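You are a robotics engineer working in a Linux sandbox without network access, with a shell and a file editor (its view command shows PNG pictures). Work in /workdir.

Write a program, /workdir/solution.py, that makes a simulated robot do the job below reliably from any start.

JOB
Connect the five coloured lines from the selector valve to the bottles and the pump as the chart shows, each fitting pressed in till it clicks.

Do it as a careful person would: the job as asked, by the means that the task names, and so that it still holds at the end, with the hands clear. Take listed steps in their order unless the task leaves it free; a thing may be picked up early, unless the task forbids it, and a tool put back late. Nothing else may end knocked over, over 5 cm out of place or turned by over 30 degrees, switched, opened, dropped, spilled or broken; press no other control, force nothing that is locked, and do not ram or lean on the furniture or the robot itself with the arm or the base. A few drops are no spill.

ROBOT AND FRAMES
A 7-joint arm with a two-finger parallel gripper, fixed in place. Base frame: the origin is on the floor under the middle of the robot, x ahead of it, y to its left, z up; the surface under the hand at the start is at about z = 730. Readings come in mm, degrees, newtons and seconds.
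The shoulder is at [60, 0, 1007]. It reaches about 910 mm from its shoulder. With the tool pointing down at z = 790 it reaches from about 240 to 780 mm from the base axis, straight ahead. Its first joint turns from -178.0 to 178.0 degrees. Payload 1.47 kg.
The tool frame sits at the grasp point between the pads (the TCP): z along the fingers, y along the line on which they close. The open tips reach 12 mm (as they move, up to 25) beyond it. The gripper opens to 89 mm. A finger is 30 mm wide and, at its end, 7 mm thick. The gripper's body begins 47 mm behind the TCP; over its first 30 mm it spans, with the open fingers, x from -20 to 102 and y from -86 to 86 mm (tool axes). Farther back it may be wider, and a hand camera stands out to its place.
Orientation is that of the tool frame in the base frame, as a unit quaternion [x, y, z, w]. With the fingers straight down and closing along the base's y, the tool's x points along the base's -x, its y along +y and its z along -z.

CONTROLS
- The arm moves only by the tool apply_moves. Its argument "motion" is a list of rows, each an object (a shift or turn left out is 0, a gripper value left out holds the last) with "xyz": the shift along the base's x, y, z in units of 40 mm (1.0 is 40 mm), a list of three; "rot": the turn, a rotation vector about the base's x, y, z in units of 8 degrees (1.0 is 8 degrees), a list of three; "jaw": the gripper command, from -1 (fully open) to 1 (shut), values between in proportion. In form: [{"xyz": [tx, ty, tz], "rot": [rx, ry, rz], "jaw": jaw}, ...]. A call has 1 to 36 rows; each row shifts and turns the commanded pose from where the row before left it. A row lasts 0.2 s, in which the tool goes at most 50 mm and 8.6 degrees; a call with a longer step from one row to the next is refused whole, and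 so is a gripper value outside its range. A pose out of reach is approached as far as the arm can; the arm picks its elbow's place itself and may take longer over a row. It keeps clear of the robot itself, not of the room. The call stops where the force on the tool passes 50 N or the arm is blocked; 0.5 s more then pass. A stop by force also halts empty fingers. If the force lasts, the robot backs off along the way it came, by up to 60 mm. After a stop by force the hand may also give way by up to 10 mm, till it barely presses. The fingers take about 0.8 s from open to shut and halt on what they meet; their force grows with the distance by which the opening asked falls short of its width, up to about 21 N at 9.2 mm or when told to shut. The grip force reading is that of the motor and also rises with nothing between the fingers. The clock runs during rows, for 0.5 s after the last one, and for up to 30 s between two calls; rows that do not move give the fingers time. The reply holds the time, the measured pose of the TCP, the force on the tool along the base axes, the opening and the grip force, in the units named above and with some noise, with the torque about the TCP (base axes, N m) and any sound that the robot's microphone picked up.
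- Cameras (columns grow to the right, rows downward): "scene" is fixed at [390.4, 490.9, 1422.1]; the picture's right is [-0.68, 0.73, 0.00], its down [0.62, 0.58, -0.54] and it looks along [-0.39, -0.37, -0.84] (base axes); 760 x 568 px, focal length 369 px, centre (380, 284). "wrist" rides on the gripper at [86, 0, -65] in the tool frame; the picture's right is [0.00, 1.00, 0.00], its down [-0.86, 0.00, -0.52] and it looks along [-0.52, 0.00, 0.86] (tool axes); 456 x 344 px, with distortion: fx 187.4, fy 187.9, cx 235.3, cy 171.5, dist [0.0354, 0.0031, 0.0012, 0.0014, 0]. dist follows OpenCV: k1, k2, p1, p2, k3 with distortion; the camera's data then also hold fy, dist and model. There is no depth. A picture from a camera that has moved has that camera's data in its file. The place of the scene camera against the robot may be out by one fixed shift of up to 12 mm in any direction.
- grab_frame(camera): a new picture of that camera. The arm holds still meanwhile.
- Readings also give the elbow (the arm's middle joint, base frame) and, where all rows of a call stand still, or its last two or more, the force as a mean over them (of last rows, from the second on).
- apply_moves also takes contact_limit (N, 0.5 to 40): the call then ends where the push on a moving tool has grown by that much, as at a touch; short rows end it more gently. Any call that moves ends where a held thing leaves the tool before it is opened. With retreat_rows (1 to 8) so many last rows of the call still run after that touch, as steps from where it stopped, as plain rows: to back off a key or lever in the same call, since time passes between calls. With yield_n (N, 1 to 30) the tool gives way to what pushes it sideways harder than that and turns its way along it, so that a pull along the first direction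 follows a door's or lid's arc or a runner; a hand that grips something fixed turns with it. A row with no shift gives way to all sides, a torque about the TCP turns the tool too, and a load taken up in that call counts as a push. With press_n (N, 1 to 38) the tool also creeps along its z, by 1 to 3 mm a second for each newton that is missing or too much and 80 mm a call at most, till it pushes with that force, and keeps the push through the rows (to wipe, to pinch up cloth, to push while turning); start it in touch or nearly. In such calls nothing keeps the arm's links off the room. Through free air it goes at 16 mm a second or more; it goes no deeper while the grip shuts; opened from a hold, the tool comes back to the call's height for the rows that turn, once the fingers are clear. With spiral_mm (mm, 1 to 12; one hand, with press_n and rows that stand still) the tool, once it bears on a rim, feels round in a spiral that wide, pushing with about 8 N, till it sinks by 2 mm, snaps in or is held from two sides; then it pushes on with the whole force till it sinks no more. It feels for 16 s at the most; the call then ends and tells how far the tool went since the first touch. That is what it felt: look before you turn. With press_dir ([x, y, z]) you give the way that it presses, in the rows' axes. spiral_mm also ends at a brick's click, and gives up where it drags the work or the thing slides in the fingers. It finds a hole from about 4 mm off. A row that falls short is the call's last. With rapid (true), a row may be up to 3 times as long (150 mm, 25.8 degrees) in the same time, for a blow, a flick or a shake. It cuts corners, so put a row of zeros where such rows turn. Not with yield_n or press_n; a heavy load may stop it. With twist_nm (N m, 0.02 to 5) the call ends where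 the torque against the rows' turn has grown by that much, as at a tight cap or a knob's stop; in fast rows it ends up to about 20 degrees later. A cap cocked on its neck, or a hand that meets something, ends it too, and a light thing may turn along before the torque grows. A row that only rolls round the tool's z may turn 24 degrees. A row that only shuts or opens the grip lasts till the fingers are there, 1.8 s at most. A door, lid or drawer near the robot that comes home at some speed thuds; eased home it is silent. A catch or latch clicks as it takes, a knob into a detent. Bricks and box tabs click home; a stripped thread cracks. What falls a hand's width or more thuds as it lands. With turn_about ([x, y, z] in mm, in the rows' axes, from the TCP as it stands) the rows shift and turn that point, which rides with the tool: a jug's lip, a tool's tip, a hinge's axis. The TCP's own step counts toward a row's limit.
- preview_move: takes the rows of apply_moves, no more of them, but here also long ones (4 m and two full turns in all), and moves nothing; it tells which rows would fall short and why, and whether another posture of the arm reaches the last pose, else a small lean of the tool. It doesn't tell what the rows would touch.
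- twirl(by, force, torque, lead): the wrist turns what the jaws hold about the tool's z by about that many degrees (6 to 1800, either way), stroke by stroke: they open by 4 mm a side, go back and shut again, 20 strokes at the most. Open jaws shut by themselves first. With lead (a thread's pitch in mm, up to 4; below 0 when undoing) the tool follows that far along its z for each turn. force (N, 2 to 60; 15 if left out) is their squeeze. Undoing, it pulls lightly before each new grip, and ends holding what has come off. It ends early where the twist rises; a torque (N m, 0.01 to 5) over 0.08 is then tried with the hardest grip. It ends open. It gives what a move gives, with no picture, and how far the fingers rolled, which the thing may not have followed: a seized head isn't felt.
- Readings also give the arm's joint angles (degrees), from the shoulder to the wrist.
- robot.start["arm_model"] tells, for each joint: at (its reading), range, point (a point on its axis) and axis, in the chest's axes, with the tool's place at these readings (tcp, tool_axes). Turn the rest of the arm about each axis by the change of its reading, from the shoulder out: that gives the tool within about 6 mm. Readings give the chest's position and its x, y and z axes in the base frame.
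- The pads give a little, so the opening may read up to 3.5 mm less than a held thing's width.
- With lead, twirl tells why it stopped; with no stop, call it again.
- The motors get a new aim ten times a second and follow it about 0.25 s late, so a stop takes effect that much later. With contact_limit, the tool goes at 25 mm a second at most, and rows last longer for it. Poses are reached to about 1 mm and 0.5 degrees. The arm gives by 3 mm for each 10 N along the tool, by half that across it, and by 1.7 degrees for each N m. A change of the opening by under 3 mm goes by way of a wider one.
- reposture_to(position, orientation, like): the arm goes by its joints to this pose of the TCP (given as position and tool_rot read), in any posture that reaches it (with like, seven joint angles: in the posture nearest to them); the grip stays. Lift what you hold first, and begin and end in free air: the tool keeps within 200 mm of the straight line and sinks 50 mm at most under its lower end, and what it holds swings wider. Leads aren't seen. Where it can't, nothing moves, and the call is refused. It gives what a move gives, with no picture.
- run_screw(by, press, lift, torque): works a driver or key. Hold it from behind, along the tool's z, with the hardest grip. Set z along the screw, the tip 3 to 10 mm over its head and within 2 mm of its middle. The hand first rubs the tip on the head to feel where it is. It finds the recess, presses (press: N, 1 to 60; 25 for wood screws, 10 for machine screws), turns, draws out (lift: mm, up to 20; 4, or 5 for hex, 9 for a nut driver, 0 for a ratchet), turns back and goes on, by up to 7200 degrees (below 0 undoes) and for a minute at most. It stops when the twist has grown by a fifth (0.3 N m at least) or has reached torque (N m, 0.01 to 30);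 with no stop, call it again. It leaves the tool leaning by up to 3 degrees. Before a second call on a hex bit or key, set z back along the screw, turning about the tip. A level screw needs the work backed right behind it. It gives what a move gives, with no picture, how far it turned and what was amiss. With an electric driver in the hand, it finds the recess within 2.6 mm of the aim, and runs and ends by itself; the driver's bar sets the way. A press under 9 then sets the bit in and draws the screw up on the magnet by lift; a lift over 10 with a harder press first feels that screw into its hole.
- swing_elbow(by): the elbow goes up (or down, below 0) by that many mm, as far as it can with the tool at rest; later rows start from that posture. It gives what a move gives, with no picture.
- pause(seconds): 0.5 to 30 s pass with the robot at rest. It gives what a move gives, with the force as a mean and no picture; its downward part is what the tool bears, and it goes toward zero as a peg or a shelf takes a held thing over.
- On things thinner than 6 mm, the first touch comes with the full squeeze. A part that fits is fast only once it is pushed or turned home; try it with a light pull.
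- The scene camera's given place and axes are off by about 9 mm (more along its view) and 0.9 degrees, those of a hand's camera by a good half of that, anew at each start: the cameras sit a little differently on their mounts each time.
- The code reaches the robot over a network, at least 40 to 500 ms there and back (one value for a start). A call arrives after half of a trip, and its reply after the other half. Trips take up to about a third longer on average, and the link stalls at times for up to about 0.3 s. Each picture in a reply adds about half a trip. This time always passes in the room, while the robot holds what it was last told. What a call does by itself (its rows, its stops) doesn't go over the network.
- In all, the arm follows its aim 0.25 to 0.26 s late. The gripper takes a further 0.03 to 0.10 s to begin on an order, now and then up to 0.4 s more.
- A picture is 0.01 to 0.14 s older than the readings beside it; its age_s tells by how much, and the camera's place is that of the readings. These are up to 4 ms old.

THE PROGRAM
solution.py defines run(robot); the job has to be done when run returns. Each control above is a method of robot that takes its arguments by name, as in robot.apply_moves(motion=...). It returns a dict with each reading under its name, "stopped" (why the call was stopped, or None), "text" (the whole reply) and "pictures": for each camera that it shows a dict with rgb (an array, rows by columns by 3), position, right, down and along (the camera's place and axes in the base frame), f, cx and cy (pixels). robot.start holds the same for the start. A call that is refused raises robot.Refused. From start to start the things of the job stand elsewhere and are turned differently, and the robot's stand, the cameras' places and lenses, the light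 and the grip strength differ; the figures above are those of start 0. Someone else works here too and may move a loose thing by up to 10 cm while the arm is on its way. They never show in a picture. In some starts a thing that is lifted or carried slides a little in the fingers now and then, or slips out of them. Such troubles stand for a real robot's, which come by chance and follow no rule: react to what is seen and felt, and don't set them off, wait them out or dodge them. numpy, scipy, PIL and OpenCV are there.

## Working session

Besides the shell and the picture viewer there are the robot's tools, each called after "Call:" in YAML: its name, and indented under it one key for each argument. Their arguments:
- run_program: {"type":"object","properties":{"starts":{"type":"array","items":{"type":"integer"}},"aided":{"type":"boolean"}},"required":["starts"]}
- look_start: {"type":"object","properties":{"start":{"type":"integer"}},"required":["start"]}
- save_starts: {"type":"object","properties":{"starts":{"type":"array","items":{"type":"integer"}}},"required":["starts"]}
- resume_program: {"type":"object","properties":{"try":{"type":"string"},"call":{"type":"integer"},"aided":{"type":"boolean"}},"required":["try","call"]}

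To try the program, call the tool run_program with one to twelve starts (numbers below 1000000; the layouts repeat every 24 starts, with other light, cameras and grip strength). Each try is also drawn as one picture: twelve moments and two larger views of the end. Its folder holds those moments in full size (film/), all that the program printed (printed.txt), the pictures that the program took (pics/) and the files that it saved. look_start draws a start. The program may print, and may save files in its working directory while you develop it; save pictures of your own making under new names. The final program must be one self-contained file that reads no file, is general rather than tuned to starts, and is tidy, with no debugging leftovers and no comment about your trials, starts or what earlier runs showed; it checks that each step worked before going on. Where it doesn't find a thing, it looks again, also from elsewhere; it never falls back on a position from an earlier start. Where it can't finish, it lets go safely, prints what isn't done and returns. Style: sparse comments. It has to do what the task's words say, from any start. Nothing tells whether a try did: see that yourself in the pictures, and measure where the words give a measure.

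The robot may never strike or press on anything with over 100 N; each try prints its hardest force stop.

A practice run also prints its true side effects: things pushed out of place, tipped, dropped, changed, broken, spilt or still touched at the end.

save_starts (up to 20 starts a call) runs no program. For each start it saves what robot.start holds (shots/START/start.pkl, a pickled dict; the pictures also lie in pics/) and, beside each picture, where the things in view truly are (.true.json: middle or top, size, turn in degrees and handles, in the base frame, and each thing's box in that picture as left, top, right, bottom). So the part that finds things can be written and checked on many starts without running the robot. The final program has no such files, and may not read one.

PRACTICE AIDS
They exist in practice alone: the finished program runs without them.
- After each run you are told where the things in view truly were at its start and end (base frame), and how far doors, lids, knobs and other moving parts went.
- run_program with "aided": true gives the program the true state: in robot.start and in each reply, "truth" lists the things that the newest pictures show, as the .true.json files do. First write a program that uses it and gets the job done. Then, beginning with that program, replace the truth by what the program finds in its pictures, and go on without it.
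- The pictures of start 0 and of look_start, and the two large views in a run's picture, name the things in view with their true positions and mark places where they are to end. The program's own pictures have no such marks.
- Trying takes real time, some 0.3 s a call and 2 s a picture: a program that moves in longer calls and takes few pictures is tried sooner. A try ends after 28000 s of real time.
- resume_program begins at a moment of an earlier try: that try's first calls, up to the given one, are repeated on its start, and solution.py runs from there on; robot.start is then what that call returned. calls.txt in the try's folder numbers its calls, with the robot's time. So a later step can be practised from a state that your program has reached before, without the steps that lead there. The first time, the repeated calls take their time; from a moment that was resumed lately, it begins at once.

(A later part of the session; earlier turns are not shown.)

```bash
cd /workdir && wc -l src/*.py dev/*.py && cat src/10_geom.py src/20_arm.py
```

```text
   137 src/10_geom.py
   170 src/20_arm.py
   146 src/30_view.py
   103 src/40_ports.py
    92 src/50_read.py
   171 src/60_lines.py
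   118 src/70_bench.py
   165 src/75_plan.py
   157 src/80_hand.py
   108 src/90_run.py
    70 dev/ba0.py
    45 dev/base.py
    18 dev/fake.py
    12 dev/hand.py
    53 dev/hooks.py
    26 dev/kin.py
    18 dev/mont.py
    28 dev/off.py
   150 dev/old_hand.py
    42 dev/old_run.py
    13 dev/sel.py
    16 dev/survey_run.py
    24 dev/t.py
    17 dev/t2.py
    25 dev/tp.py
    14 dev/tri.py
    25 dev/tv.py
  1963 total
"""Plugs the coloured lines into the selector valve, the bottles and the pump as the chart shows.

Lengths are in mm and angles in degrees, in the robot's base frame.
"""
import itertools
from dataclasses import dataclass

import cv2
import numpy as np
from scipy.ndimage import map_coordinates
from scipy.optimize import least_squares, linear_sum_assignment
from scipy.spatial import KDTree
from scipy.spatial.transform import Rotation

TABLE = 730.0
UP = np.array([0.0, 0.0, 1.0])

# Ports: height over the table; the valve's ports lie on a circle.
PORT_HEIGHT = {"valve": 60.0, "pump": 100.0, "bottle": 110.0}
PORT_CIRCLE = 38.0

# Labels: how far behind its port each lies, and its width.
LABEL = {"pump": (41.5, 54.0), "bottle": (-17.0, 37.0)}

# Fittings: lengths of nose, body and cone, and radii.
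NOSE, BODY, CONE = 10.0, 22.0, 8.0
NOSE_R, BODY_R, TUBE_R = 2.5, 6.5, 2.0

# A tube runs straight for STUB from a fitting's middle. From there it drags the other fitting
# along when that is farther than TAUT, and pushes it away when it is nearer than SLACK.
TUBE, STUB, TAUT, SLACK = 360.0, 40.0, 360.0, 300.0
PAINT = {"red": (205, 72, 68), "yellow": (230, 193, 60), "green": (66, 152, 92), "blue": (64, 102, 192)}
COLOURS = [*PAINT, "white"]

# Tracing a tube: the step, and what a hidden stretch counts for.
STRIDE, UNSEEN = 6.0, 0.12

# Fingers, nearly shut: reach beyond the TCP and half width.
FINGER_TIP, FINGER_HALF = 25.0, 14.5
WIDE, AJAR = 89.0, 23.0


class Trouble(Exception):
    """A step did not work."""


def unit(v):
    return v / np.linalg.norm(v, axis=-1, keepdims=True)


def heading(angle):
    return np.stack([np.cos(np.radians(angle)), np.sin(np.radians(angle)), np.zeros_like(angle, float)], -1)


def bearing(v):
    return np.degrees(np.arctan2(v[..., 1], v[..., 0]))


def wrap(angle):
    return (angle + 180.0) % 360.0 - 180.0


def at_height(p, z):
    return p * (1, 1, 0) + z * UP


def apart(p, q):
    return np.linalg.norm((p - q)[..., :2], axis=-1)


def turn(vector):
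    return Rotation.from_rotvec(vector, degrees=True).as_matrix()


def tool_axes(yaw, pitch, roll=0.0):
    """Fingers down and camera toward yaw; pitch swings the fingers up that way, roll sideways."""
    ahead = heading(yaw)
    side = np.cross(ahead, UP)
    return turn(ahead * roll) @ turn(side * pitch) @ np.column_stack([ahead, side, -UP])


def waypoints(stops, step, swing):
    """Poses (position, stance) after the first stop, at most so many mm and degrees apart."""
    poses = []
    for (p, s), (q, t) in zip(stops, stops[1:]):
        s, t = np.array(s, float), np.array(t, float)
        count = int(max(np.linalg.norm(q - p) / step, np.linalg.norm(t - s) / swing)) + 1
        poses += [(p + (q - p) * k / count, s + (t - s) * k / count) for k in range(1, count + 1)]
    return poses


@dataclass
class Block:
    """An upright obstacle: a rectangle grown by a radius."""
    centre: np.ndarray
    top: float
    radius: float = 0.0
    half: tuple = (0.0, 0.0)
    yaw: float = 0.0

    def beside(self, points):
        axes = np.column_stack([heading(self.yaw), heading(self.yaw + 90)])
        out = np.abs((points - self.centre) @ axes) - self.half
        return np.linalg.norm(np.maximum(out, 0), axis=-1) + np.minimum(out.max(-1), 0) - self.radius

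    def corners(self):
        rim = [self.centre + self.radius * heading(self.yaw + a) + turn(self.yaw * UP) @ (np.sign(heading(a)) * (*self.half, 0))
               for a in range(15, 360, 30)]
        return np.array([at_height(p, z) for p in rim for z in (TABLE, self.top)])

    def distance(self, points):
        side, above = self.beside(points), points[..., 2] - self.top
        return np.hypot(np.maximum(side, 0), np.maximum(above, 0)) + np.minimum(np.maximum(side, above), 0)


def finger_balls(gap):
    return np.array([(x, s * (gap / 2 + 4), z, r) for s in (-1, 1) for x in (-10, 0, 10)
                     for z, r in ((20, 4.5), (10, 5.5), (0, 6))])


def hand_balls(gap):
    """Spheres (x, y, z, radius) in the tool frame that cover the hand behind its fingertips."""
    balls = [(89, 0, -82, 21), (58, 0, -104, 8), (0, 0, -175, 42), (0, 0, -215, 40), (0, 0, -255, 40)]
    for s in (-1, 1):
        balls += [(x, s * (gap / 2 + y), z, 8) for x in (-7, 7) for y, z in ((5, -12), (10, -28))]
        balls += [(0, s * (gap / 2 + 24), -33, 9), (0, s * (gap / 2 + 39), -45, 10)]
        balls += [(-46, 8 * s, z, 12) for z in (-91, -109)]
        for x, y, z in ((10, 38, -58), (15, 37, -85), (19, 35, -112), (22, 32, -140)):
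            balls += [(s * x, k * y, z, 13) for k in (-1, -0.5, 0, 0.5, 1)]
    return np.array(balls, float)


def clearance(blocks, balls, position, axes):
    centres = position + balls[:, :3] @ axes.T
    return min((float((b.distance(centres) - balls[:, 3]).min()) for b in blocks), default=np.inf)


class Kinematics:
    """The arm's joints, for choosing postures that keep off the joint limits and the bench."""

    def __init__(self, start):
        model, chest = start["arm_model"], np.array(start["chest position"])
        self.home = np.array(model["at"])
        self.low, self.high = np.array(model["range"], float).T
        self.points = np.array(model["point"]) + chest
        self.axes = np.array([unit(a) for a in model["axis"]])
        self.tcp = np.array(model["tcp"]) + chest
        self.tool = Rotation.from_quat(start["tool_rot"]).as_matrix()
        self.shoulder = self.points[0]
        self.seeds = np.random.default_rng(0).uniform(
            [-30, -20, -35, 70, -100, -90, -170], [30, 60, 35, 160, 100, 110, 170], (120, 7))

    def forward(self, joints):
        rot, shift = np.tile(np.eye(3), (len(joints), 1, 1)), np.zeros((len(joints), 3))
        points, axes = [], []
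        for j in range(7):
            points.append(rot @ self.points[j] + shift)
            axes.append(rot @ self.axes[j])
            rot = rot @ turn(np.outer(joints[:, j] - self.home[j], self.axes[j]))
            shift = points[-1] - rot @ self.points[j]
        return rot @ self.tcp + shift, rot @ self.tool, np.stack(points, 1), np.stack(axes, 1)

    def postures(self, position, axes, blocks):
        """Usable postures for a pose of the tool, and a cost for each."""
        joints = self.seeds.copy()
        joints[:, 0] += bearing(position - self.shoulder)
        for _ in range(22):
            tcp, tool, points, hinges = self.forward(joints)
            twist = Rotation.from_matrix(axes @ tool.transpose(0, 2, 1)).as_rotvec()
            error = np.hstack([(position - tcp) / 300, twist])
            jac = np.concatenate([np.cross(hinges, tcp[:, None] - points) / 300, hinges], 2)
            step = jac @ np.linalg.solve(jac.transpose(0, 2, 1) @ jac + 1e-3 * np.eye(6), error[..., None])
            step = np.degrees(step[..., 0])
            step /= np.maximum(1, np.abs(step).max(1, keepdims=True) / 25)
            joints = np.clip(joints + step, self.low + 4, self.high - 4)
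        elbow, wrist = points[:, 3], points[:, 5]
        forearm = wrist[:, None] + np.linspace(0, 1, 7)[:, None] * (elbow - wrist)[:, None]
        room = np.min([forearm[..., 2] - TABLE] + [b.distance(forearm) for b in blocks], axis=(0, 2)) - 55
        margin = np.minimum(joints - self.low, self.high - joints)
        ahead, raised = (elbow - self.shoulder)[:, 0], (elbow - self.shoulder)[:, 2]
        cost = ((np.maximum(0, 22 - margin) ** 2).sum(1) * 4 + np.maximum(0, 50 - room) ** 2
                + np.maximum(0, -20 - ahead) ** 2 + joints[:, 2] ** 2 * 0.2
                + np.maximum(0, joints[:, 3] - 148) ** 2 + np.maximum(0, -joints[:, 5]))
        # The stand's mast rises behind the shoulder, so the elbow stays ahead of it.
        good = (np.linalg.norm(error, axis=1) < 2e-3) & (room > 15) & (raised > 70) & (ahead > -70)
        inside_out = (joints[:, 5] < 0) & (np.abs(joints[:, 4]) > 70) | (np.abs(joints[:, 2]) > 40)
        return joints[good & ~inside_out], cost[good & ~inside_out]

    def plan(self, starts, poses, blocks):
        """The smoothest chain of postures from one of these through the poses; empty if there is none."""
        layer, total, history = np.array(starts), np.zeros(len(starts)), []
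        for position, axes in poses:
            options, cost = self.postures(position, axes, blocks)
            if not len(options) or not np.isfinite(total).any():
                return []
            step = options[:, None] - layer[None]
            through = total + (step ** 2).sum(2) + np.where(np.abs(step).max(2) > 50, np.inf, 0)
            history.append((options, through.argmin(1)))
            layer, total = options, through.min(1) + cost
        index, chain = total.argmin(), []
        for options, parent in reversed(history):
            chain.append(options[index])
            index = parent[index]
        return chain[::-1] if np.isfinite(total.min()) else []


class Arm:
    """Moves the robot and keeps its latest readings. A stance is (yaw, pitch, roll) of the tool."""

    def __init__(self, robot):
        self.robot = robot
        self.kinematics = Kinematics(robot.start)
        self.blocks = []
        self.sounds = ""
        self.note(robot.start)
        self.stance = np.array([self.natural(bearing(self.axes[:, 0]), self.position), 0.0, 0.0])

    def note(self, reply):
        self.position = np.array(reply["position"], float)
        self.axes = Rotation.from_quat(reply["tool_rot"]).as_matrix()
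        self.force = np.array(reply.get("mean force", reply["wrist_force"]), float)
        self.joints = np.array(reply["joint angles"], float)
        self.opening = reply["opening"]
        self.sounds += str(reply.get("heard", ""))
        return reply["stopped"]

    def outward(self, position):
        return bearing(position - self.kinematics.shoulder)

    def natural(self, yaw, position):
        """The same yaw, within half a turn of the arm's own direction."""
        return self.outward(position) + wrap(yaw - self.outward(position))

    def shift(self, *steps, rest=3, **options):
        rows = [{"xyz": [float(c) / 40 for c in step]} for step in list(steps) + [np.zeros(3)] * rest]
        return self.note(self.robot.apply_moves(motion=rows, **options))

    def glide(self, position, stance=None, pace=20.0, **options):
        """A short straight move."""
        stance = self.stance if stance is None else np.array(stance, float)
        way = position - self.position
        twist = Rotation.from_matrix(tool_axes(*stance) @ self.axes.T).as_rotvec(degrees=True)
        count = int(min(33, max(np.linalg.norm(way) / pace, np.linalg.norm(twist) / 6) + 1))
        row = {"xyz": (way / count / 40).tolist(), "rot": (twist / count / 8).tolist()}
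        self.stance = stance
        return self.note(self.robot.apply_moves(motion=[row] * count + [{"xyz": [0, 0, 0]}] * 3, **options))

    def settle_at(self, position, stance=None):
        self.glide(position, stance, pace=10)
        for _ in range(3):
            if np.linalg.norm(position - self.position) > 0.6:
                self.shift(0.6 * (position - self.position))

    def jaws(self, gap):
        self.note(self.robot.apply_moves(motion=[{"jaw": 1 - 2 * gap / WIDE}]))

    def postures(self, position, stance):
        return self.kinematics.postures(position, tool_axes(*stance), self.blocks)[0]

    def can_pass(self, stops):
        poses = [(p, tool_axes(*s)) for p, s in waypoints(stops, 90, 20)]
        return bool(self.kinematics.plan(self.postures(*stops[0]), poses, self.blocks))

    def route(self, stops, later=()):
        """Legs from here through stops, each (position, stance), in postures that also suit the later stops."""
        here = [(self.position, self.stance)]
        poses = waypoints(here + list(stops) + list(later), 90, 20)
        chain = self.kinematics.plan([self.joints], [(p, tool_axes(*s)) for p, s in poses], self.blocks)
        return [(p, s, q) for (p, s), q in zip(waypoints(here + list(stops), 90, 20), chain)]

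    def follow(self, legs, holding=False):
        if not legs:
            raise Trouble("the arm has no way there")
        for position, stance, joints in legs:
            quaternion = Rotation.from_matrix(tool_axes(*stance)).as_quat()
            try:
                stopped = self.note(self.robot.reposture_to(
                    position=position.tolist(), orientation=quaternion.tolist(), like=joints.tolist()))
                self.stance = stance
            except self.robot.Refused:
                stopped = self.glide(position, stance)
            if holding and self.opening < BODY_R:
                raise Trouble("the fitting slipped out of the fingers")
            if stopped or np.linalg.norm(self.force) > 9 or np.linalg.norm(position - self.position) > 15:
                raise Trouble("the hand was held up on its way")

    def bridges(self, start, end):
        """Stops to put between two others, so that the wrist passes through straight in the arm's own plane."""
        yield []
        for steepest, shares in itertools.product((90, 58), ((0.3, 0.75), (0.02, 0.5), (0.5, 0.98))):
            points = [start[0] + (end[0] - start[0]) * share for share in shares]
            yield [(p, np.array([self.outward(p), min(stop[1][1], steepest), 0.0])) for p, stop in zip(points, (start, end))]

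    def way_to(self, position, stance, later=()):
        """Legs that take the hand there, over everything on the bench."""
        goal = (position, np.array([self.natural(stance[0], position), stance[1], stance[2]]))
        if not self.postures(*goal).size:
            return []
        up, over = [(at_height(p, max(p[2], TABLE + 190)), s) for p, s in ((self.position, self.stance), goal)]
        rise = [up] if up[0][2] > self.position[2] + 5 else []
        sink = [over, goal] if over[0][2] > position[2] else [goal]
        return next(filter(None, (self.route(rise + bridge + sink, later) for bridge in self.bridges(up, over))), [])

    def travel(self, position, stance):
        self.follow(self.way_to(position, stance))
```

```bash
cd /workdir && cat src/75_plan.py src/80_hand.py src/90_run.py
```

```text
def grasp_pose(fitting, lean):
    """The pads on the body's sides, behind its shoulder and clear of the table; camera on the tube's side."""
    stance = np.array([bearing(-fitting.axis), np.clip(fitting.dip - lean, -26, 10), 0.0])
    axes = tool_axes(*stance)
    corners = np.array([(-FINGER_HALF, 0, FINGER_TIP), (FINGER_HALF, 0, FINGER_TIP)]) @ axes.T
    normal = unit(UP - fitting.axis * fitting.axis[2])
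    position = fitting.centre + fitting.axis * (BODY / 2 - 2.5) - 5 * normal - corners[0]
    return position + normal * max(TABLE + 0.5 - (position + corners)[:, 2].min(), 0) / normal[2], stance


def over_port(held, port, yaw, height):
    """The pose that holds the fitting upright with its tip that high over the port."""
    stance = np.array([yaw, np.degrees(np.arctan2(-held.axis[0], held.axis[2])), 0.0])
    return port.point + height * UP - tool_axes(*stance) @ held.tip, stance


@dataclass(eq=False)
class Move:
    """A fitting, its port, how far the fingers lean from square to it, and the stops on the way."""
    fitting: Fitting
    port: Port
    lean: float
    stops: list
    cost: float
    landing: np.ndarray


class Planner:
    """Chooses which fitting goes where, and by a way that leaves the line's other end easy to pick up."""

    def __init__(self, arm, bench, survey):
        self.arm, self.bench, self.survey = arm, bench, survey
        self.balls = np.vstack([finger_balls(AJAR), hand_balls(AJAR)])
        # Where the lines lie at first there is certainly table.
        lying = np.vstack(list(survey.tubes.values())) @ turn(bench.yaw * UP)
        low, high = np.percentile(lying, (1, 99), axis=0)
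        self.zone = Block(turn(bench.yaw * UP) @ (low + high) / 2, TABLE, 0, (high - low)[:2] / 2 + (0, 30), bench.yaw)

    def room(self, position, stance, clutter=()):
        return clearance(self.arm.blocks + list(clutter), self.balls, position, tool_axes(*stance))

    def clear(self, stops, least=12):
        return all(self.room(*pose) > least for pose in waypoints(stops, 20, 8))

    def merit(self, colour, spots, anchor):
        """How well a fitting could be picked up at each spot, with its tube leading toward the anchor."""
        line = spots[:, None] + unit(at_height(anchor - spots, 0))[:, None] * np.array([0, 20, 70, 120])[:, None]
        tall = np.min([block.beside(line) for block in self.bench.blocks if block.top > TABLE + 20], 0)
        margin = np.minimum((tall - (40, 45, 50, 30)).min(1), -self.zone.beside(spots) - 10)
        free = KDTree(self.survey.others(colour)[:, :2]).query(line[:, :2, :2])[0].min(1)
        return np.minimum(margin, 35 + 0.1 * margin) + 0.8 * np.minimum(free, 30)

    def best_spot(self, colour, anchor, distance):
        spots = at_height(anchor + distance * heading(np.arange(0, 360, 2)), TABLE + BODY_R)
        return spots[self.merit(colour, spots, anchor).argmax()]

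    def grasp(self, fitting, leans, original=None):
        """The first of the leans that leaves the hand room, and a cost; the lean is None if none does."""
        poses = [grasp_pose(fitting, lean) for lean in leans]
        clutter = self.survey.clutter(original or fitting)
        rooms = [min(self.room(p + UP * h, s, clutter) for h in (0, 30, 60, 100)) for p, s in poses]
        best = int(np.argmax(np.minimum(rooms, 5)))
        body = fitting.centre + np.outer((-12, -6, 0, 6), fitting.axis)
        if rooms[best] < 1 or self.survey.cover(fitting.colour, body + BODY_R * UP) > 0.15 and not original:
            return None, np.inf
        position, stance = poses[best]
        heels = position + np.array([(10, y, FINGER_TIP) for y in (-16, -10, 10, 16)]) @ tool_axes(*stance).T
        underfoot = apart(self.survey.others(fitting.colour)[:, None], heels).min() < 6
        return leans[best], 2 * max(8 - rooms[best], 0) + 12 * underfoot

    def plug_yaws(self, held, port):
        """Directions from which hand and arm can get at the port, best first."""
        blocks, rated = self.arm.blocks, []
        for yaw in self.bench.yaw + np.arange(-70, 36, 7):
            position, stance = over_port(held, port, yaw, -NOSE)
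            axes = tool_axes(*stance)
            taller = [block for block in blocks if block.top > port.point[2] + 2]
            room = min(clearance(taller, finger_balls(AJAR), position, axes) + 3,
                       clearance(blocks, hand_balls(AJAR), position, axes))
            strain = self.arm.kinematics.postures(position, axes, blocks)[1] if room > 3 else []
            if len(strain):
                rated.append((min(strain) / 20 - min(room, 13) + 0.03 * abs(yaw - self.bench.yaw), yaw))
        return [yaw for _, yaw in sorted(rated)]

    def run_in(self, held, port):
        """The last stops before a port: the hand tips up in the arm's plane, then turns and comes in from the front."""
        for yaw, back in itertools.product(self.plug_yaws(held, port)[:5], (90, 60, 30, 0)):
            end = over_port(held, port, yaw, 10)
            for lift in range(12, 140, 15):
                front = end[0] - back * heading(yaw) + lift * UP
                for pitch in (end[1][1], 58):
                    stops = [(front, np.array([self.arm.outward(front), min(pitch, end[1][1]), 0])), (front, end[1]), end]
                    if self.room(*stops[0]) > 12 and self.clear(stops[:2]) and self.arm.can_pass(stops):
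                        return stops
        return []

    def towing(self, held, poses, spots, pinned):
        """Where the other end gets to as the hand goes through the poses, and how far it is dragged and pushed."""
        dragged = pushed = 0.0
        rise = np.degrees(np.arcsin(held.axis[2]))
        for position, stance in poses:
            slope = np.radians(stance[..., 1:2] + rise)
            bend = position - 15 * UP + STUB * (heading(stance[..., 0]) * np.cos(slope) + UP * np.sin(slope))
            bend = bend + FINGER_TIP * np.sin(np.radians(stance[..., 1:2])) * heading(stance[..., 0])
            height, distance = (bend - spots)[:, 2], apart(bend, spots)
            far, near = (np.sqrt(np.maximum(length ** 2 - height ** 2, 1)) for length in (TAUT, SLACK))
            dragged, pushed = dragged + np.maximum(distance - far, 0), pushed + np.maximum(near - distance, 0)
            if not pinned:
                spots = spots + at_height(spots - bend, 0) * (np.clip(distance, near, far) / distance - 1)[:, None]
        return spots, dragged, pushed

    def move(self, fitting, port, partner):
        """The best way to take a fitting to a port; None if there is none."""
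        arm, survey = self.arm, self.survey
        lean, cost = self.grasp(fitting, (20, 15) if port.kind == "valve" else (16, 10, 4))
        if lean is None:
            return None
        position, stance = grasp_pose(fitting, lean)
        stance[0] = arm.natural(stance[0], position)
        held = fitting.in_tool(position, tool_axes(*stance))
        run_in = self.run_in(held, port)
        if not run_in or not arm.postures(position, stance).size:
            return None
        lifted = (position + 45 * UP, stance)
        vias = np.array([self.bench.place(*p) for p in itertools.product(
            range(-320, -90, 35), range(-350, 351, 35), (80, 150, 220, 290, 350, 405))])
        vias = vias[np.abs(apart(vias, arm.kinematics.shoulder) - 510) < 210]
        stances = np.outer(arm.outward(vias), (1, 0, 0)) + (0, 10, 0)
        stops = [lifted, (vias, stances)] + run_in
        poses = [(p + (q - p) * share, s + (t - s) * share) for (p, s), (q, t) in zip(stops, stops[1:])
                 for share in np.linspace(0.1, 1, 10)]
        costs = 0.05 * (vias[:, 2] - TABLE) + 0.02 * sum(np.linalg.norm(vias - p, axis=1) for p in (position, run_in[0][0]))
        if partner.plugged:
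            spots, dragged, _ = self.towing(held, poses, np.tile(partner.point + 2 * STUB * UP, (len(vias), 1)), True)
            costs += dragged + np.maximum(np.linalg.norm(vias - partner.point, axis=1) - 280, 0)
        else:
            other = [f.centre for f in survey.fittings[fitting.colour] if f is not fitting]
            start = other[0] if other else np.vstack([fitting.centre, survey.tubes[fitting.colour]])[-1]
            spots, dragged, pushed = self.towing(held, poses, np.tile(at_height(start, TABLE + BODY_R), (len(vias), 1)), False)
            tube = vias + (spots - vias) * np.linspace(0.1, 0.9, 9)[:, None, None]
            snags = np.min([block.distance(tube) for block in self.bench.blocks], (0, 1)) < 15
            costs += 0.4 * pushed + 0.03 * dragged + 40 * snags - self.merit(fitting.colour, spots, port.point)
            cost += 25 * (survey.cover(fitting.colour, survey.tubes[fitting.colour]) > 0.12) + 15 * (port.kind == "valve")
        for index in np.argsort(costs)[:60]:
            stops = [lifted, (vias[index], stances[index])] + run_in
            if self.clear(stops[:3], min(12, self.room(*lifted))) and arm.can_pass([(position, stance)] + stops):
                return Move(fitting, port, lean, stops, cost + costs[index], spots[index])
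        return None

    def pinch(self, tube):
        """The last point of a tube at which the hand has room to pinch it, as its index and the pose."""
        for index in range(len(tube) - 8, 8, -2):
            point = tube[index] if tube[index, 2] > TABLE + 9 else at_height(tube[index], TABLE + TUBE_R)
            along = bearing(tube[index - 2] - tube[index + 2])
            for swing, pitch, back in itertools.product((0, 30, -30), (0, 20, -20, 40, -40), (0, 180)):
                stance = np.array([self.arm.natural(along + swing + back, point), pitch, 0.0])
                axes = tool_axes(*stance)
                corner = np.array([-np.sign(pitch) * FINGER_HALF, 0, FINGER_TIP])
                position = point - axes @ (corner * 0.6)
                position[2] = max(position[2], TABLE + 0.3 - axes[2] @ corner)
                if self.clear([(position + 120 * UP, stance), (position, stance)], 3) and self.arm.postures(position, stance).size:
                    return index, position, stance
        raise Trouble("there is no room to get hold of the tube")


class Hand:
    """Picks fittings up, presses them into ports and lays them down."""

    def __init__(self, arm, camera, planner):
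        self.arm, self.camera, self.planner = arm, camera, planner
        self.held = None

    def pick(self, fitting, lean, later=()):
        arm, planner = self.arm, self.planner
        position, stance = grasp_pose(fitting, lean)
        arm.jaws(AJAR)
        arm.follow(arm.way_to(at_height(position + 60 * fitting.axis, TABLE + 190), stance * (1, 0, 0))
                   or arm.way_to(at_height(position, TABLE + 190), stance))
        info(step='over', colour=fitting.colour)
        views = [self.camera.look()]
        seen = fit_fitting(fitting, views, ())
        if seen.quality < 0.45 or apart(seen.centre, fitting.centre) > 8:
            raise Trouble("the fitting is no longer where it was seen")
        arm.follow(arm.way_to(position + 35 * UP, stance, later))
        info(step='pre')
        views.append(self.camera.look())
        seen = fit_fitting(fitting, views, ())
        dbg('fresh', round(seen.quality, 2), seen.centre - fitting.centre, round(seen.dip), round(fitting.dip))
        if apart(seen.centre, fitting.centre) < 2:
            seen = fit_fitting(seen, views + planner.survey.views, planner.bench.blocks)
        if seen.quality < 0.45 or apart(seen.centre, fitting.centre) > 8 or planner.grasp(seen, [lean], fitting)[0] is None:
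            raise Trouble("the fitting is no longer where it was seen")
        position, stance = grasp_pose(seen, lean)
        stance[0] = arm.stance[0] + wrap(stance[0] - arm.stance[0])
        if arm.glide(position + 5 * UP, stance, pace=8) or np.linalg.norm(arm.force) > 6:
            raise Trouble("the fingers came down on something")
        arm.settle_at(position, stance)
        dbg('touch', arm.position - position, arm.force)
        arm.jaws(0)
        dbg('grasp', arm.position - position, arm.force, arm.opening)
        held = seen.in_tool(arm.position, arm.axes)
        if abs(arm.opening - 2 * BODY_R) < 2:
            self.held = Fitting(held.colour, held.centre * (1, 0, 1), unit(held.axis * (1, 0, 1)))
            arm.glide(position + 25 * UP, pace=8)
        self.check_grip()

    def check_grip(self):
        if abs(self.arm.opening - 2 * BODY_R) >= 2:
            raise Trouble("the fingers do not hold the fitting well")

    def plug(self, move):
        arm, port = self.arm, move.port
        self.pick(move.fitting, move.lean, move.stops)
        info(step='grasp'); self.camera.look()
        arm.follow(arm.route(move.stops[:-1], move.stops[-1:]), holding=True)
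        self.check_grip()
        info(step='front', held=(self.held.centre, self.held.axis)); self.camera.look()
        yaw = move.stops[-1][1][0]
        if arm.glide(*over_port(self.held, port, yaw, 10), pace=12):
            raise Trouble("the hand was held up on its way")
        grid = [(1.5 * i, 1.7 * (j + i % 2 / 2)) for i in range(-4, 5) for j in range(-3, 3)]
        for along, across in sorted(grid, key=lambda g: np.hypot(g[0], 1.8 * g[1]))[:17]:
            if self.press(port, yaw, along * heading(yaw) + across * heading(yaw + 90)):
                break
        else:
            raise Trouble("the fitting did not go in")
        arm.jaws(AJAR)
        self.held, port.plugged = None, True
        arm.glide(arm.position - 60 * arm.axes[:, 2], pace=10)

    def press(self, port, yaw, offset):
        """One try at the hole, step by step; true if the fitting clicked in and stands a light pull."""
        arm = self.arm
        position, stance = over_port(self.held, port, yaw, 0)
        arm.settle_at(position + offset + 2.5 * UP, stance)
        arm.sounds, idle, touched, trace = "", arm.force, None, []
        for _ in range(20):
            push = arm.force - idle
            stopped = arm.shift(np.array([0.2 * push[0], 0.2 * push[1], -2.0]))
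            push, depth = arm.force - idle, position[2] - arm.position[2]
            trace.append((round(depth, 1), round(push[2], 1)))
            if touched is None and push[2] > 1.2:
                touched = depth
            on_rim = push[2] > 20 or (push[2] > 6.5 and depth - touched < 0.8)
            if stopped or on_rim or "snap" in arm.sounds or depth > NOSE + 5:
                break
        dbg('press', offset[:2], ' '.join(f'{a}/{b}' for a, b in trace), (arm.position - position)[:2], arm.opening)
        if "snap" in arm.sounds:
            seat = arm.position[2]
            self.ease(idle - 3.5 * UP)
            dbg('pull', arm.force - idle, round(arm.position[2] - seat, 1))
            if arm.position[2] < seat + 3.5:
                self.ease(idle + 12 * UP)
                dbg('home', arm.force - idle, round(arm.position[2] - seat, 1))
                self.ease(idle + UP)
                return True
        self.ease(idle)
        arm.glide(at_height(arm.position, position[2] + 5), pace=6)
        self.check_grip()
        if stopped or touched is None or touched > NOSE - 1:
            raise Trouble("the fitting has shifted in the fingers")
        return False

    def ease(self, goal):
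        """Moves until the force on the tool is about the goal."""
        for _ in range(8):
            excess = self.arm.force - goal
            if np.linalg.norm(excess) < 1.8:
                break
            self.arm.shift(np.clip(excess * (0.15, 0.15, 0.45), -5, 5))

    def lay_down(self, anchor, distance):
        """Puts the held fitting on a good spot that far from the line's other end."""
        arm, held = self.arm, self.held
        spot = self.planner.best_spot(held.colour, anchor, distance)
        stance = np.array([bearing(anchor - spot), -np.degrees(np.arcsin(held.axis[2])).clip(0, 20), 0.0])
        position = at_height(spot, TABLE + 6 - tool_axes(*stance)[2] @ (FINGER_HALF, 0, FINGER_TIP))
        arm.travel(position + 40 * UP, stance)
        arm.glide(position, pace=6, contact_limit=8)
        self.let_go()

    def let_go(self):
        self.arm.jaws(AJAR)
        self.held = None
        self.arm.glide(self.arm.position + 40 * UP, pace=10)

    def fetch(self, colour, tube, distance):
        """Pinches a tube as near its far end as there is room, and brings that end to a good spot."""
        arm, anchor = self.arm, tube[0]
        index, position, stance = self.planner.pinch(tube)
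        arm.jaws(AJAR)
        arm.travel(position + 30 * UP, stance)
        info(step='pinch'); self.camera.look()
        arm.glide(position, pace=6, contact_limit=10)
        arm.jaws(0)
        dbg('pinch', index, len(tube), position, stance, arm.opening, arm.force)
        if arm.opening < 1:
            raise Trouble("the fingers missed the tube")
        leash = index * STRIDE - 15
        loose = TUBE + STUB - leash
        spot = self.planner.best_spot(colour, anchor, distance)
        back = heading(bearing(anchor - spot))
        swing = wrap(bearing(spot - anchor) - bearing(tube[index + 2] - tube[index - 2]))
        turned = np.array([arm.stance[0] + swing, 0, 0])
        turned[0] = arm.outward(spot) + np.clip(turned[0] - arm.outward(spot), -150, 150)

        def within_leash(point, height):
            rise = min(TABLE + height - anchor[2], 0.8 * leash)
            reach = min(apart(point, anchor), np.sqrt(max(leash ** 2 - rise ** 2, 0)))
            return anchor + reach * heading(bearing(point - anchor)) + rise * UP

        stops = [(within_leash(position, 130 + loose), arm.stance * (1, 0, 0)), (within_leash(spot, 130 + loose), turned)]
        for height in np.arange(35 + 0.3 * loose, 130 + loose, 15):
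            low = (within_leash(spot + 0.7 * loose * back, height), turned)
            if self.planner.clear([stops[-1], low]):
                stops.append(low)
                break
        arm.glide(arm.position + 25 * UP, pace=8)
        arm.follow(arm.route(stops))
        self.let_go()


class Job:
    """Looks, does the next thing, and looks again until every line is connected."""

    def __init__(self, arm):
        self.arm, self.camera = arm, Camera(arm)
        self.bench = Bench(arm, self.camera)
        info(ports=[(p.kind, p.point, p.name) for p in self.bench.ports], yaw=self.bench.yaw)
        self.setbacks = dict.fromkeys(COLOURS, 0)
        survey = self.look_over()
        if not all(survey.fittings.values()):
            survey = self.look_over(True)
        if not any(survey.fittings.values()):
            raise Trouble("the lines were not found")
        self.planner = Planner(arm, self.bench, survey)
        self.hand = Hand(arm, self.camera, self.planner)

    def ports(self, colour):
        return [port for port in self.bench.ports if port.colour == colour]

    def open_lines(self):
        return [colour for colour in COLOURS if not all(port.plugged for port in self.ports(colour))]

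    def look_over(self, widely=False):
        bench = self.bench
        aims = [(-225, 150, 360, 20), (-215, 0, 385, 5), (-225, -150, 360, 20)]
        if (self.arm.position - bench.valve) @ heading(bench.yaw + 90) < 0:
            aims.reverse()
        if widely:
            aims += [(-200, -310, 400, 15), (-20, -170, 440, 28), (0, 50, 440, 28), (-120, 290, 420, 25)]
        info(step='overview', round=_LOG['calls'])
        views = list(self.camera.tour((bench.place(ahead, left), far, bench.yaw, pitch) for ahead, left, far, pitch in aims))
        if not views:
            raise Trouble("the arm cannot get to where it sees the bench")
        for port in bench.ports:
            if port.plugged and sum(locate_port(view, port.kind, port.point, 2) is not None for view in views) > 1:
                dbg('UNPLUGGED', port)
                port.plugged = False
        self.arm.blocks = bench.blocks + [Block(port.point, port.point[2] + BODY + CONE, BODY_R)
                                          for port in bench.ports if port.plugged]
        free_ends = {colour: sum(not port.plugged for port in self.ports(colour)) for colour in self.open_lines()}
        return Survey(views, bench.place(-130, 0), bench.blocks, free_ends)

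    def next_lines(self):
        """A line that is half done; else those whose valve ports are farthest back, since a fitting bars the way past it."""
        lines = [colour for colour in self.open_lines() if self.setbacks[colour] < 8]
        depth = {colour: self.ports(colour)[0].point @ heading(self.bench.yaw) for colour in lines}
        return ([colour for colour in lines if any(port.plugged for port in self.ports(colour))][:1]
                or [colour for colour in lines if depth[colour] > max(depth.values()) - 50])

    def anchor(self, colour, end):
        """What holds a line's other end in place, and how far from it this end likes to lie."""
        plugged = [port.point for port in self.ports(colour) if port.plugged]
        return (plugged[0], 285) if plugged else (end, TUBE)

    def step(self, lines):
        planner, survey = self.planner, self.planner.survey
        moves = [planner.move(fitting, port, partner) for colour in lines for fitting in survey.fittings[colour]
                 for port, partner in itertools.permutations(self.ports(colour)) if not port.plugged]
        move = min(filter(None, moves), key=lambda m: m.cost + 10 * self.setbacks[m.fitting.colour], default=None)
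        colour = move.fitting.colour if move else min(lines, key=self.setbacks.get)
        report(self, lines, moves, move)
        try:
            if move:
                self.hand.plug(move)
            else:
                self.setbacks[colour] += 1
                self.bring_out(colour)
        except Trouble as trouble:
            print(f"{colour} line: {trouble}")
            dbg('TROUBLE', trouble)
            self.setbacks[colour] += bool(move)
            if self.hand.held and self.arm.opening > 1:
                self.hand.lay_down(*self.anchor(colour, move.landing))
            else:
                self.hand.let_go()

    def bring_out(self, colour):
        """Pulls an end that cannot be grasped into the open, by its tube."""
        survey = self.planner.survey = self.look_over(True)
        starts = [(port.point + (BODY + CONE) * UP, UP) for port in self.ports(colour) if port.plugged]
        starts += [(end.tail, -end.axis) for end in survey.fittings[colour]]
        starts += [(tube[-1], unit(tube[-3] - tube[-1])) for tube in [survey.tubes[colour]] if len(tube) > 3]
        if not starts:
            raise Trouble("it is nowhere to be seen")
        tube = plain_part(*trace_tube(survey.views, colour, *starts[0], TUBE + BODY))
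        if len(tube) < 20:
            raise Trouble("its tube cannot be followed")
        self.hand.fetch(colour, tube, self.anchor(colour, tube[0])[1])

    def work(self):
        for _ in range(40):
            lines = self.next_lines()
            if not lines:
                break
            self.step(lines)
            self.planner.survey = self.look_over()


def run(robot):
    arm, job = Arm(robot), None
    try:
        job = Job(arm)
        job.work()
    except (Trouble, robot.Refused) as trouble:
        print(f"Stopped: {trouble}")
        arm.jaws(AJAR)
    left = job.open_lines() if job else COLOURS
    print(f"Not connected: the {', '.join(left)} line(s)." if left else "All five lines are connected.")
```

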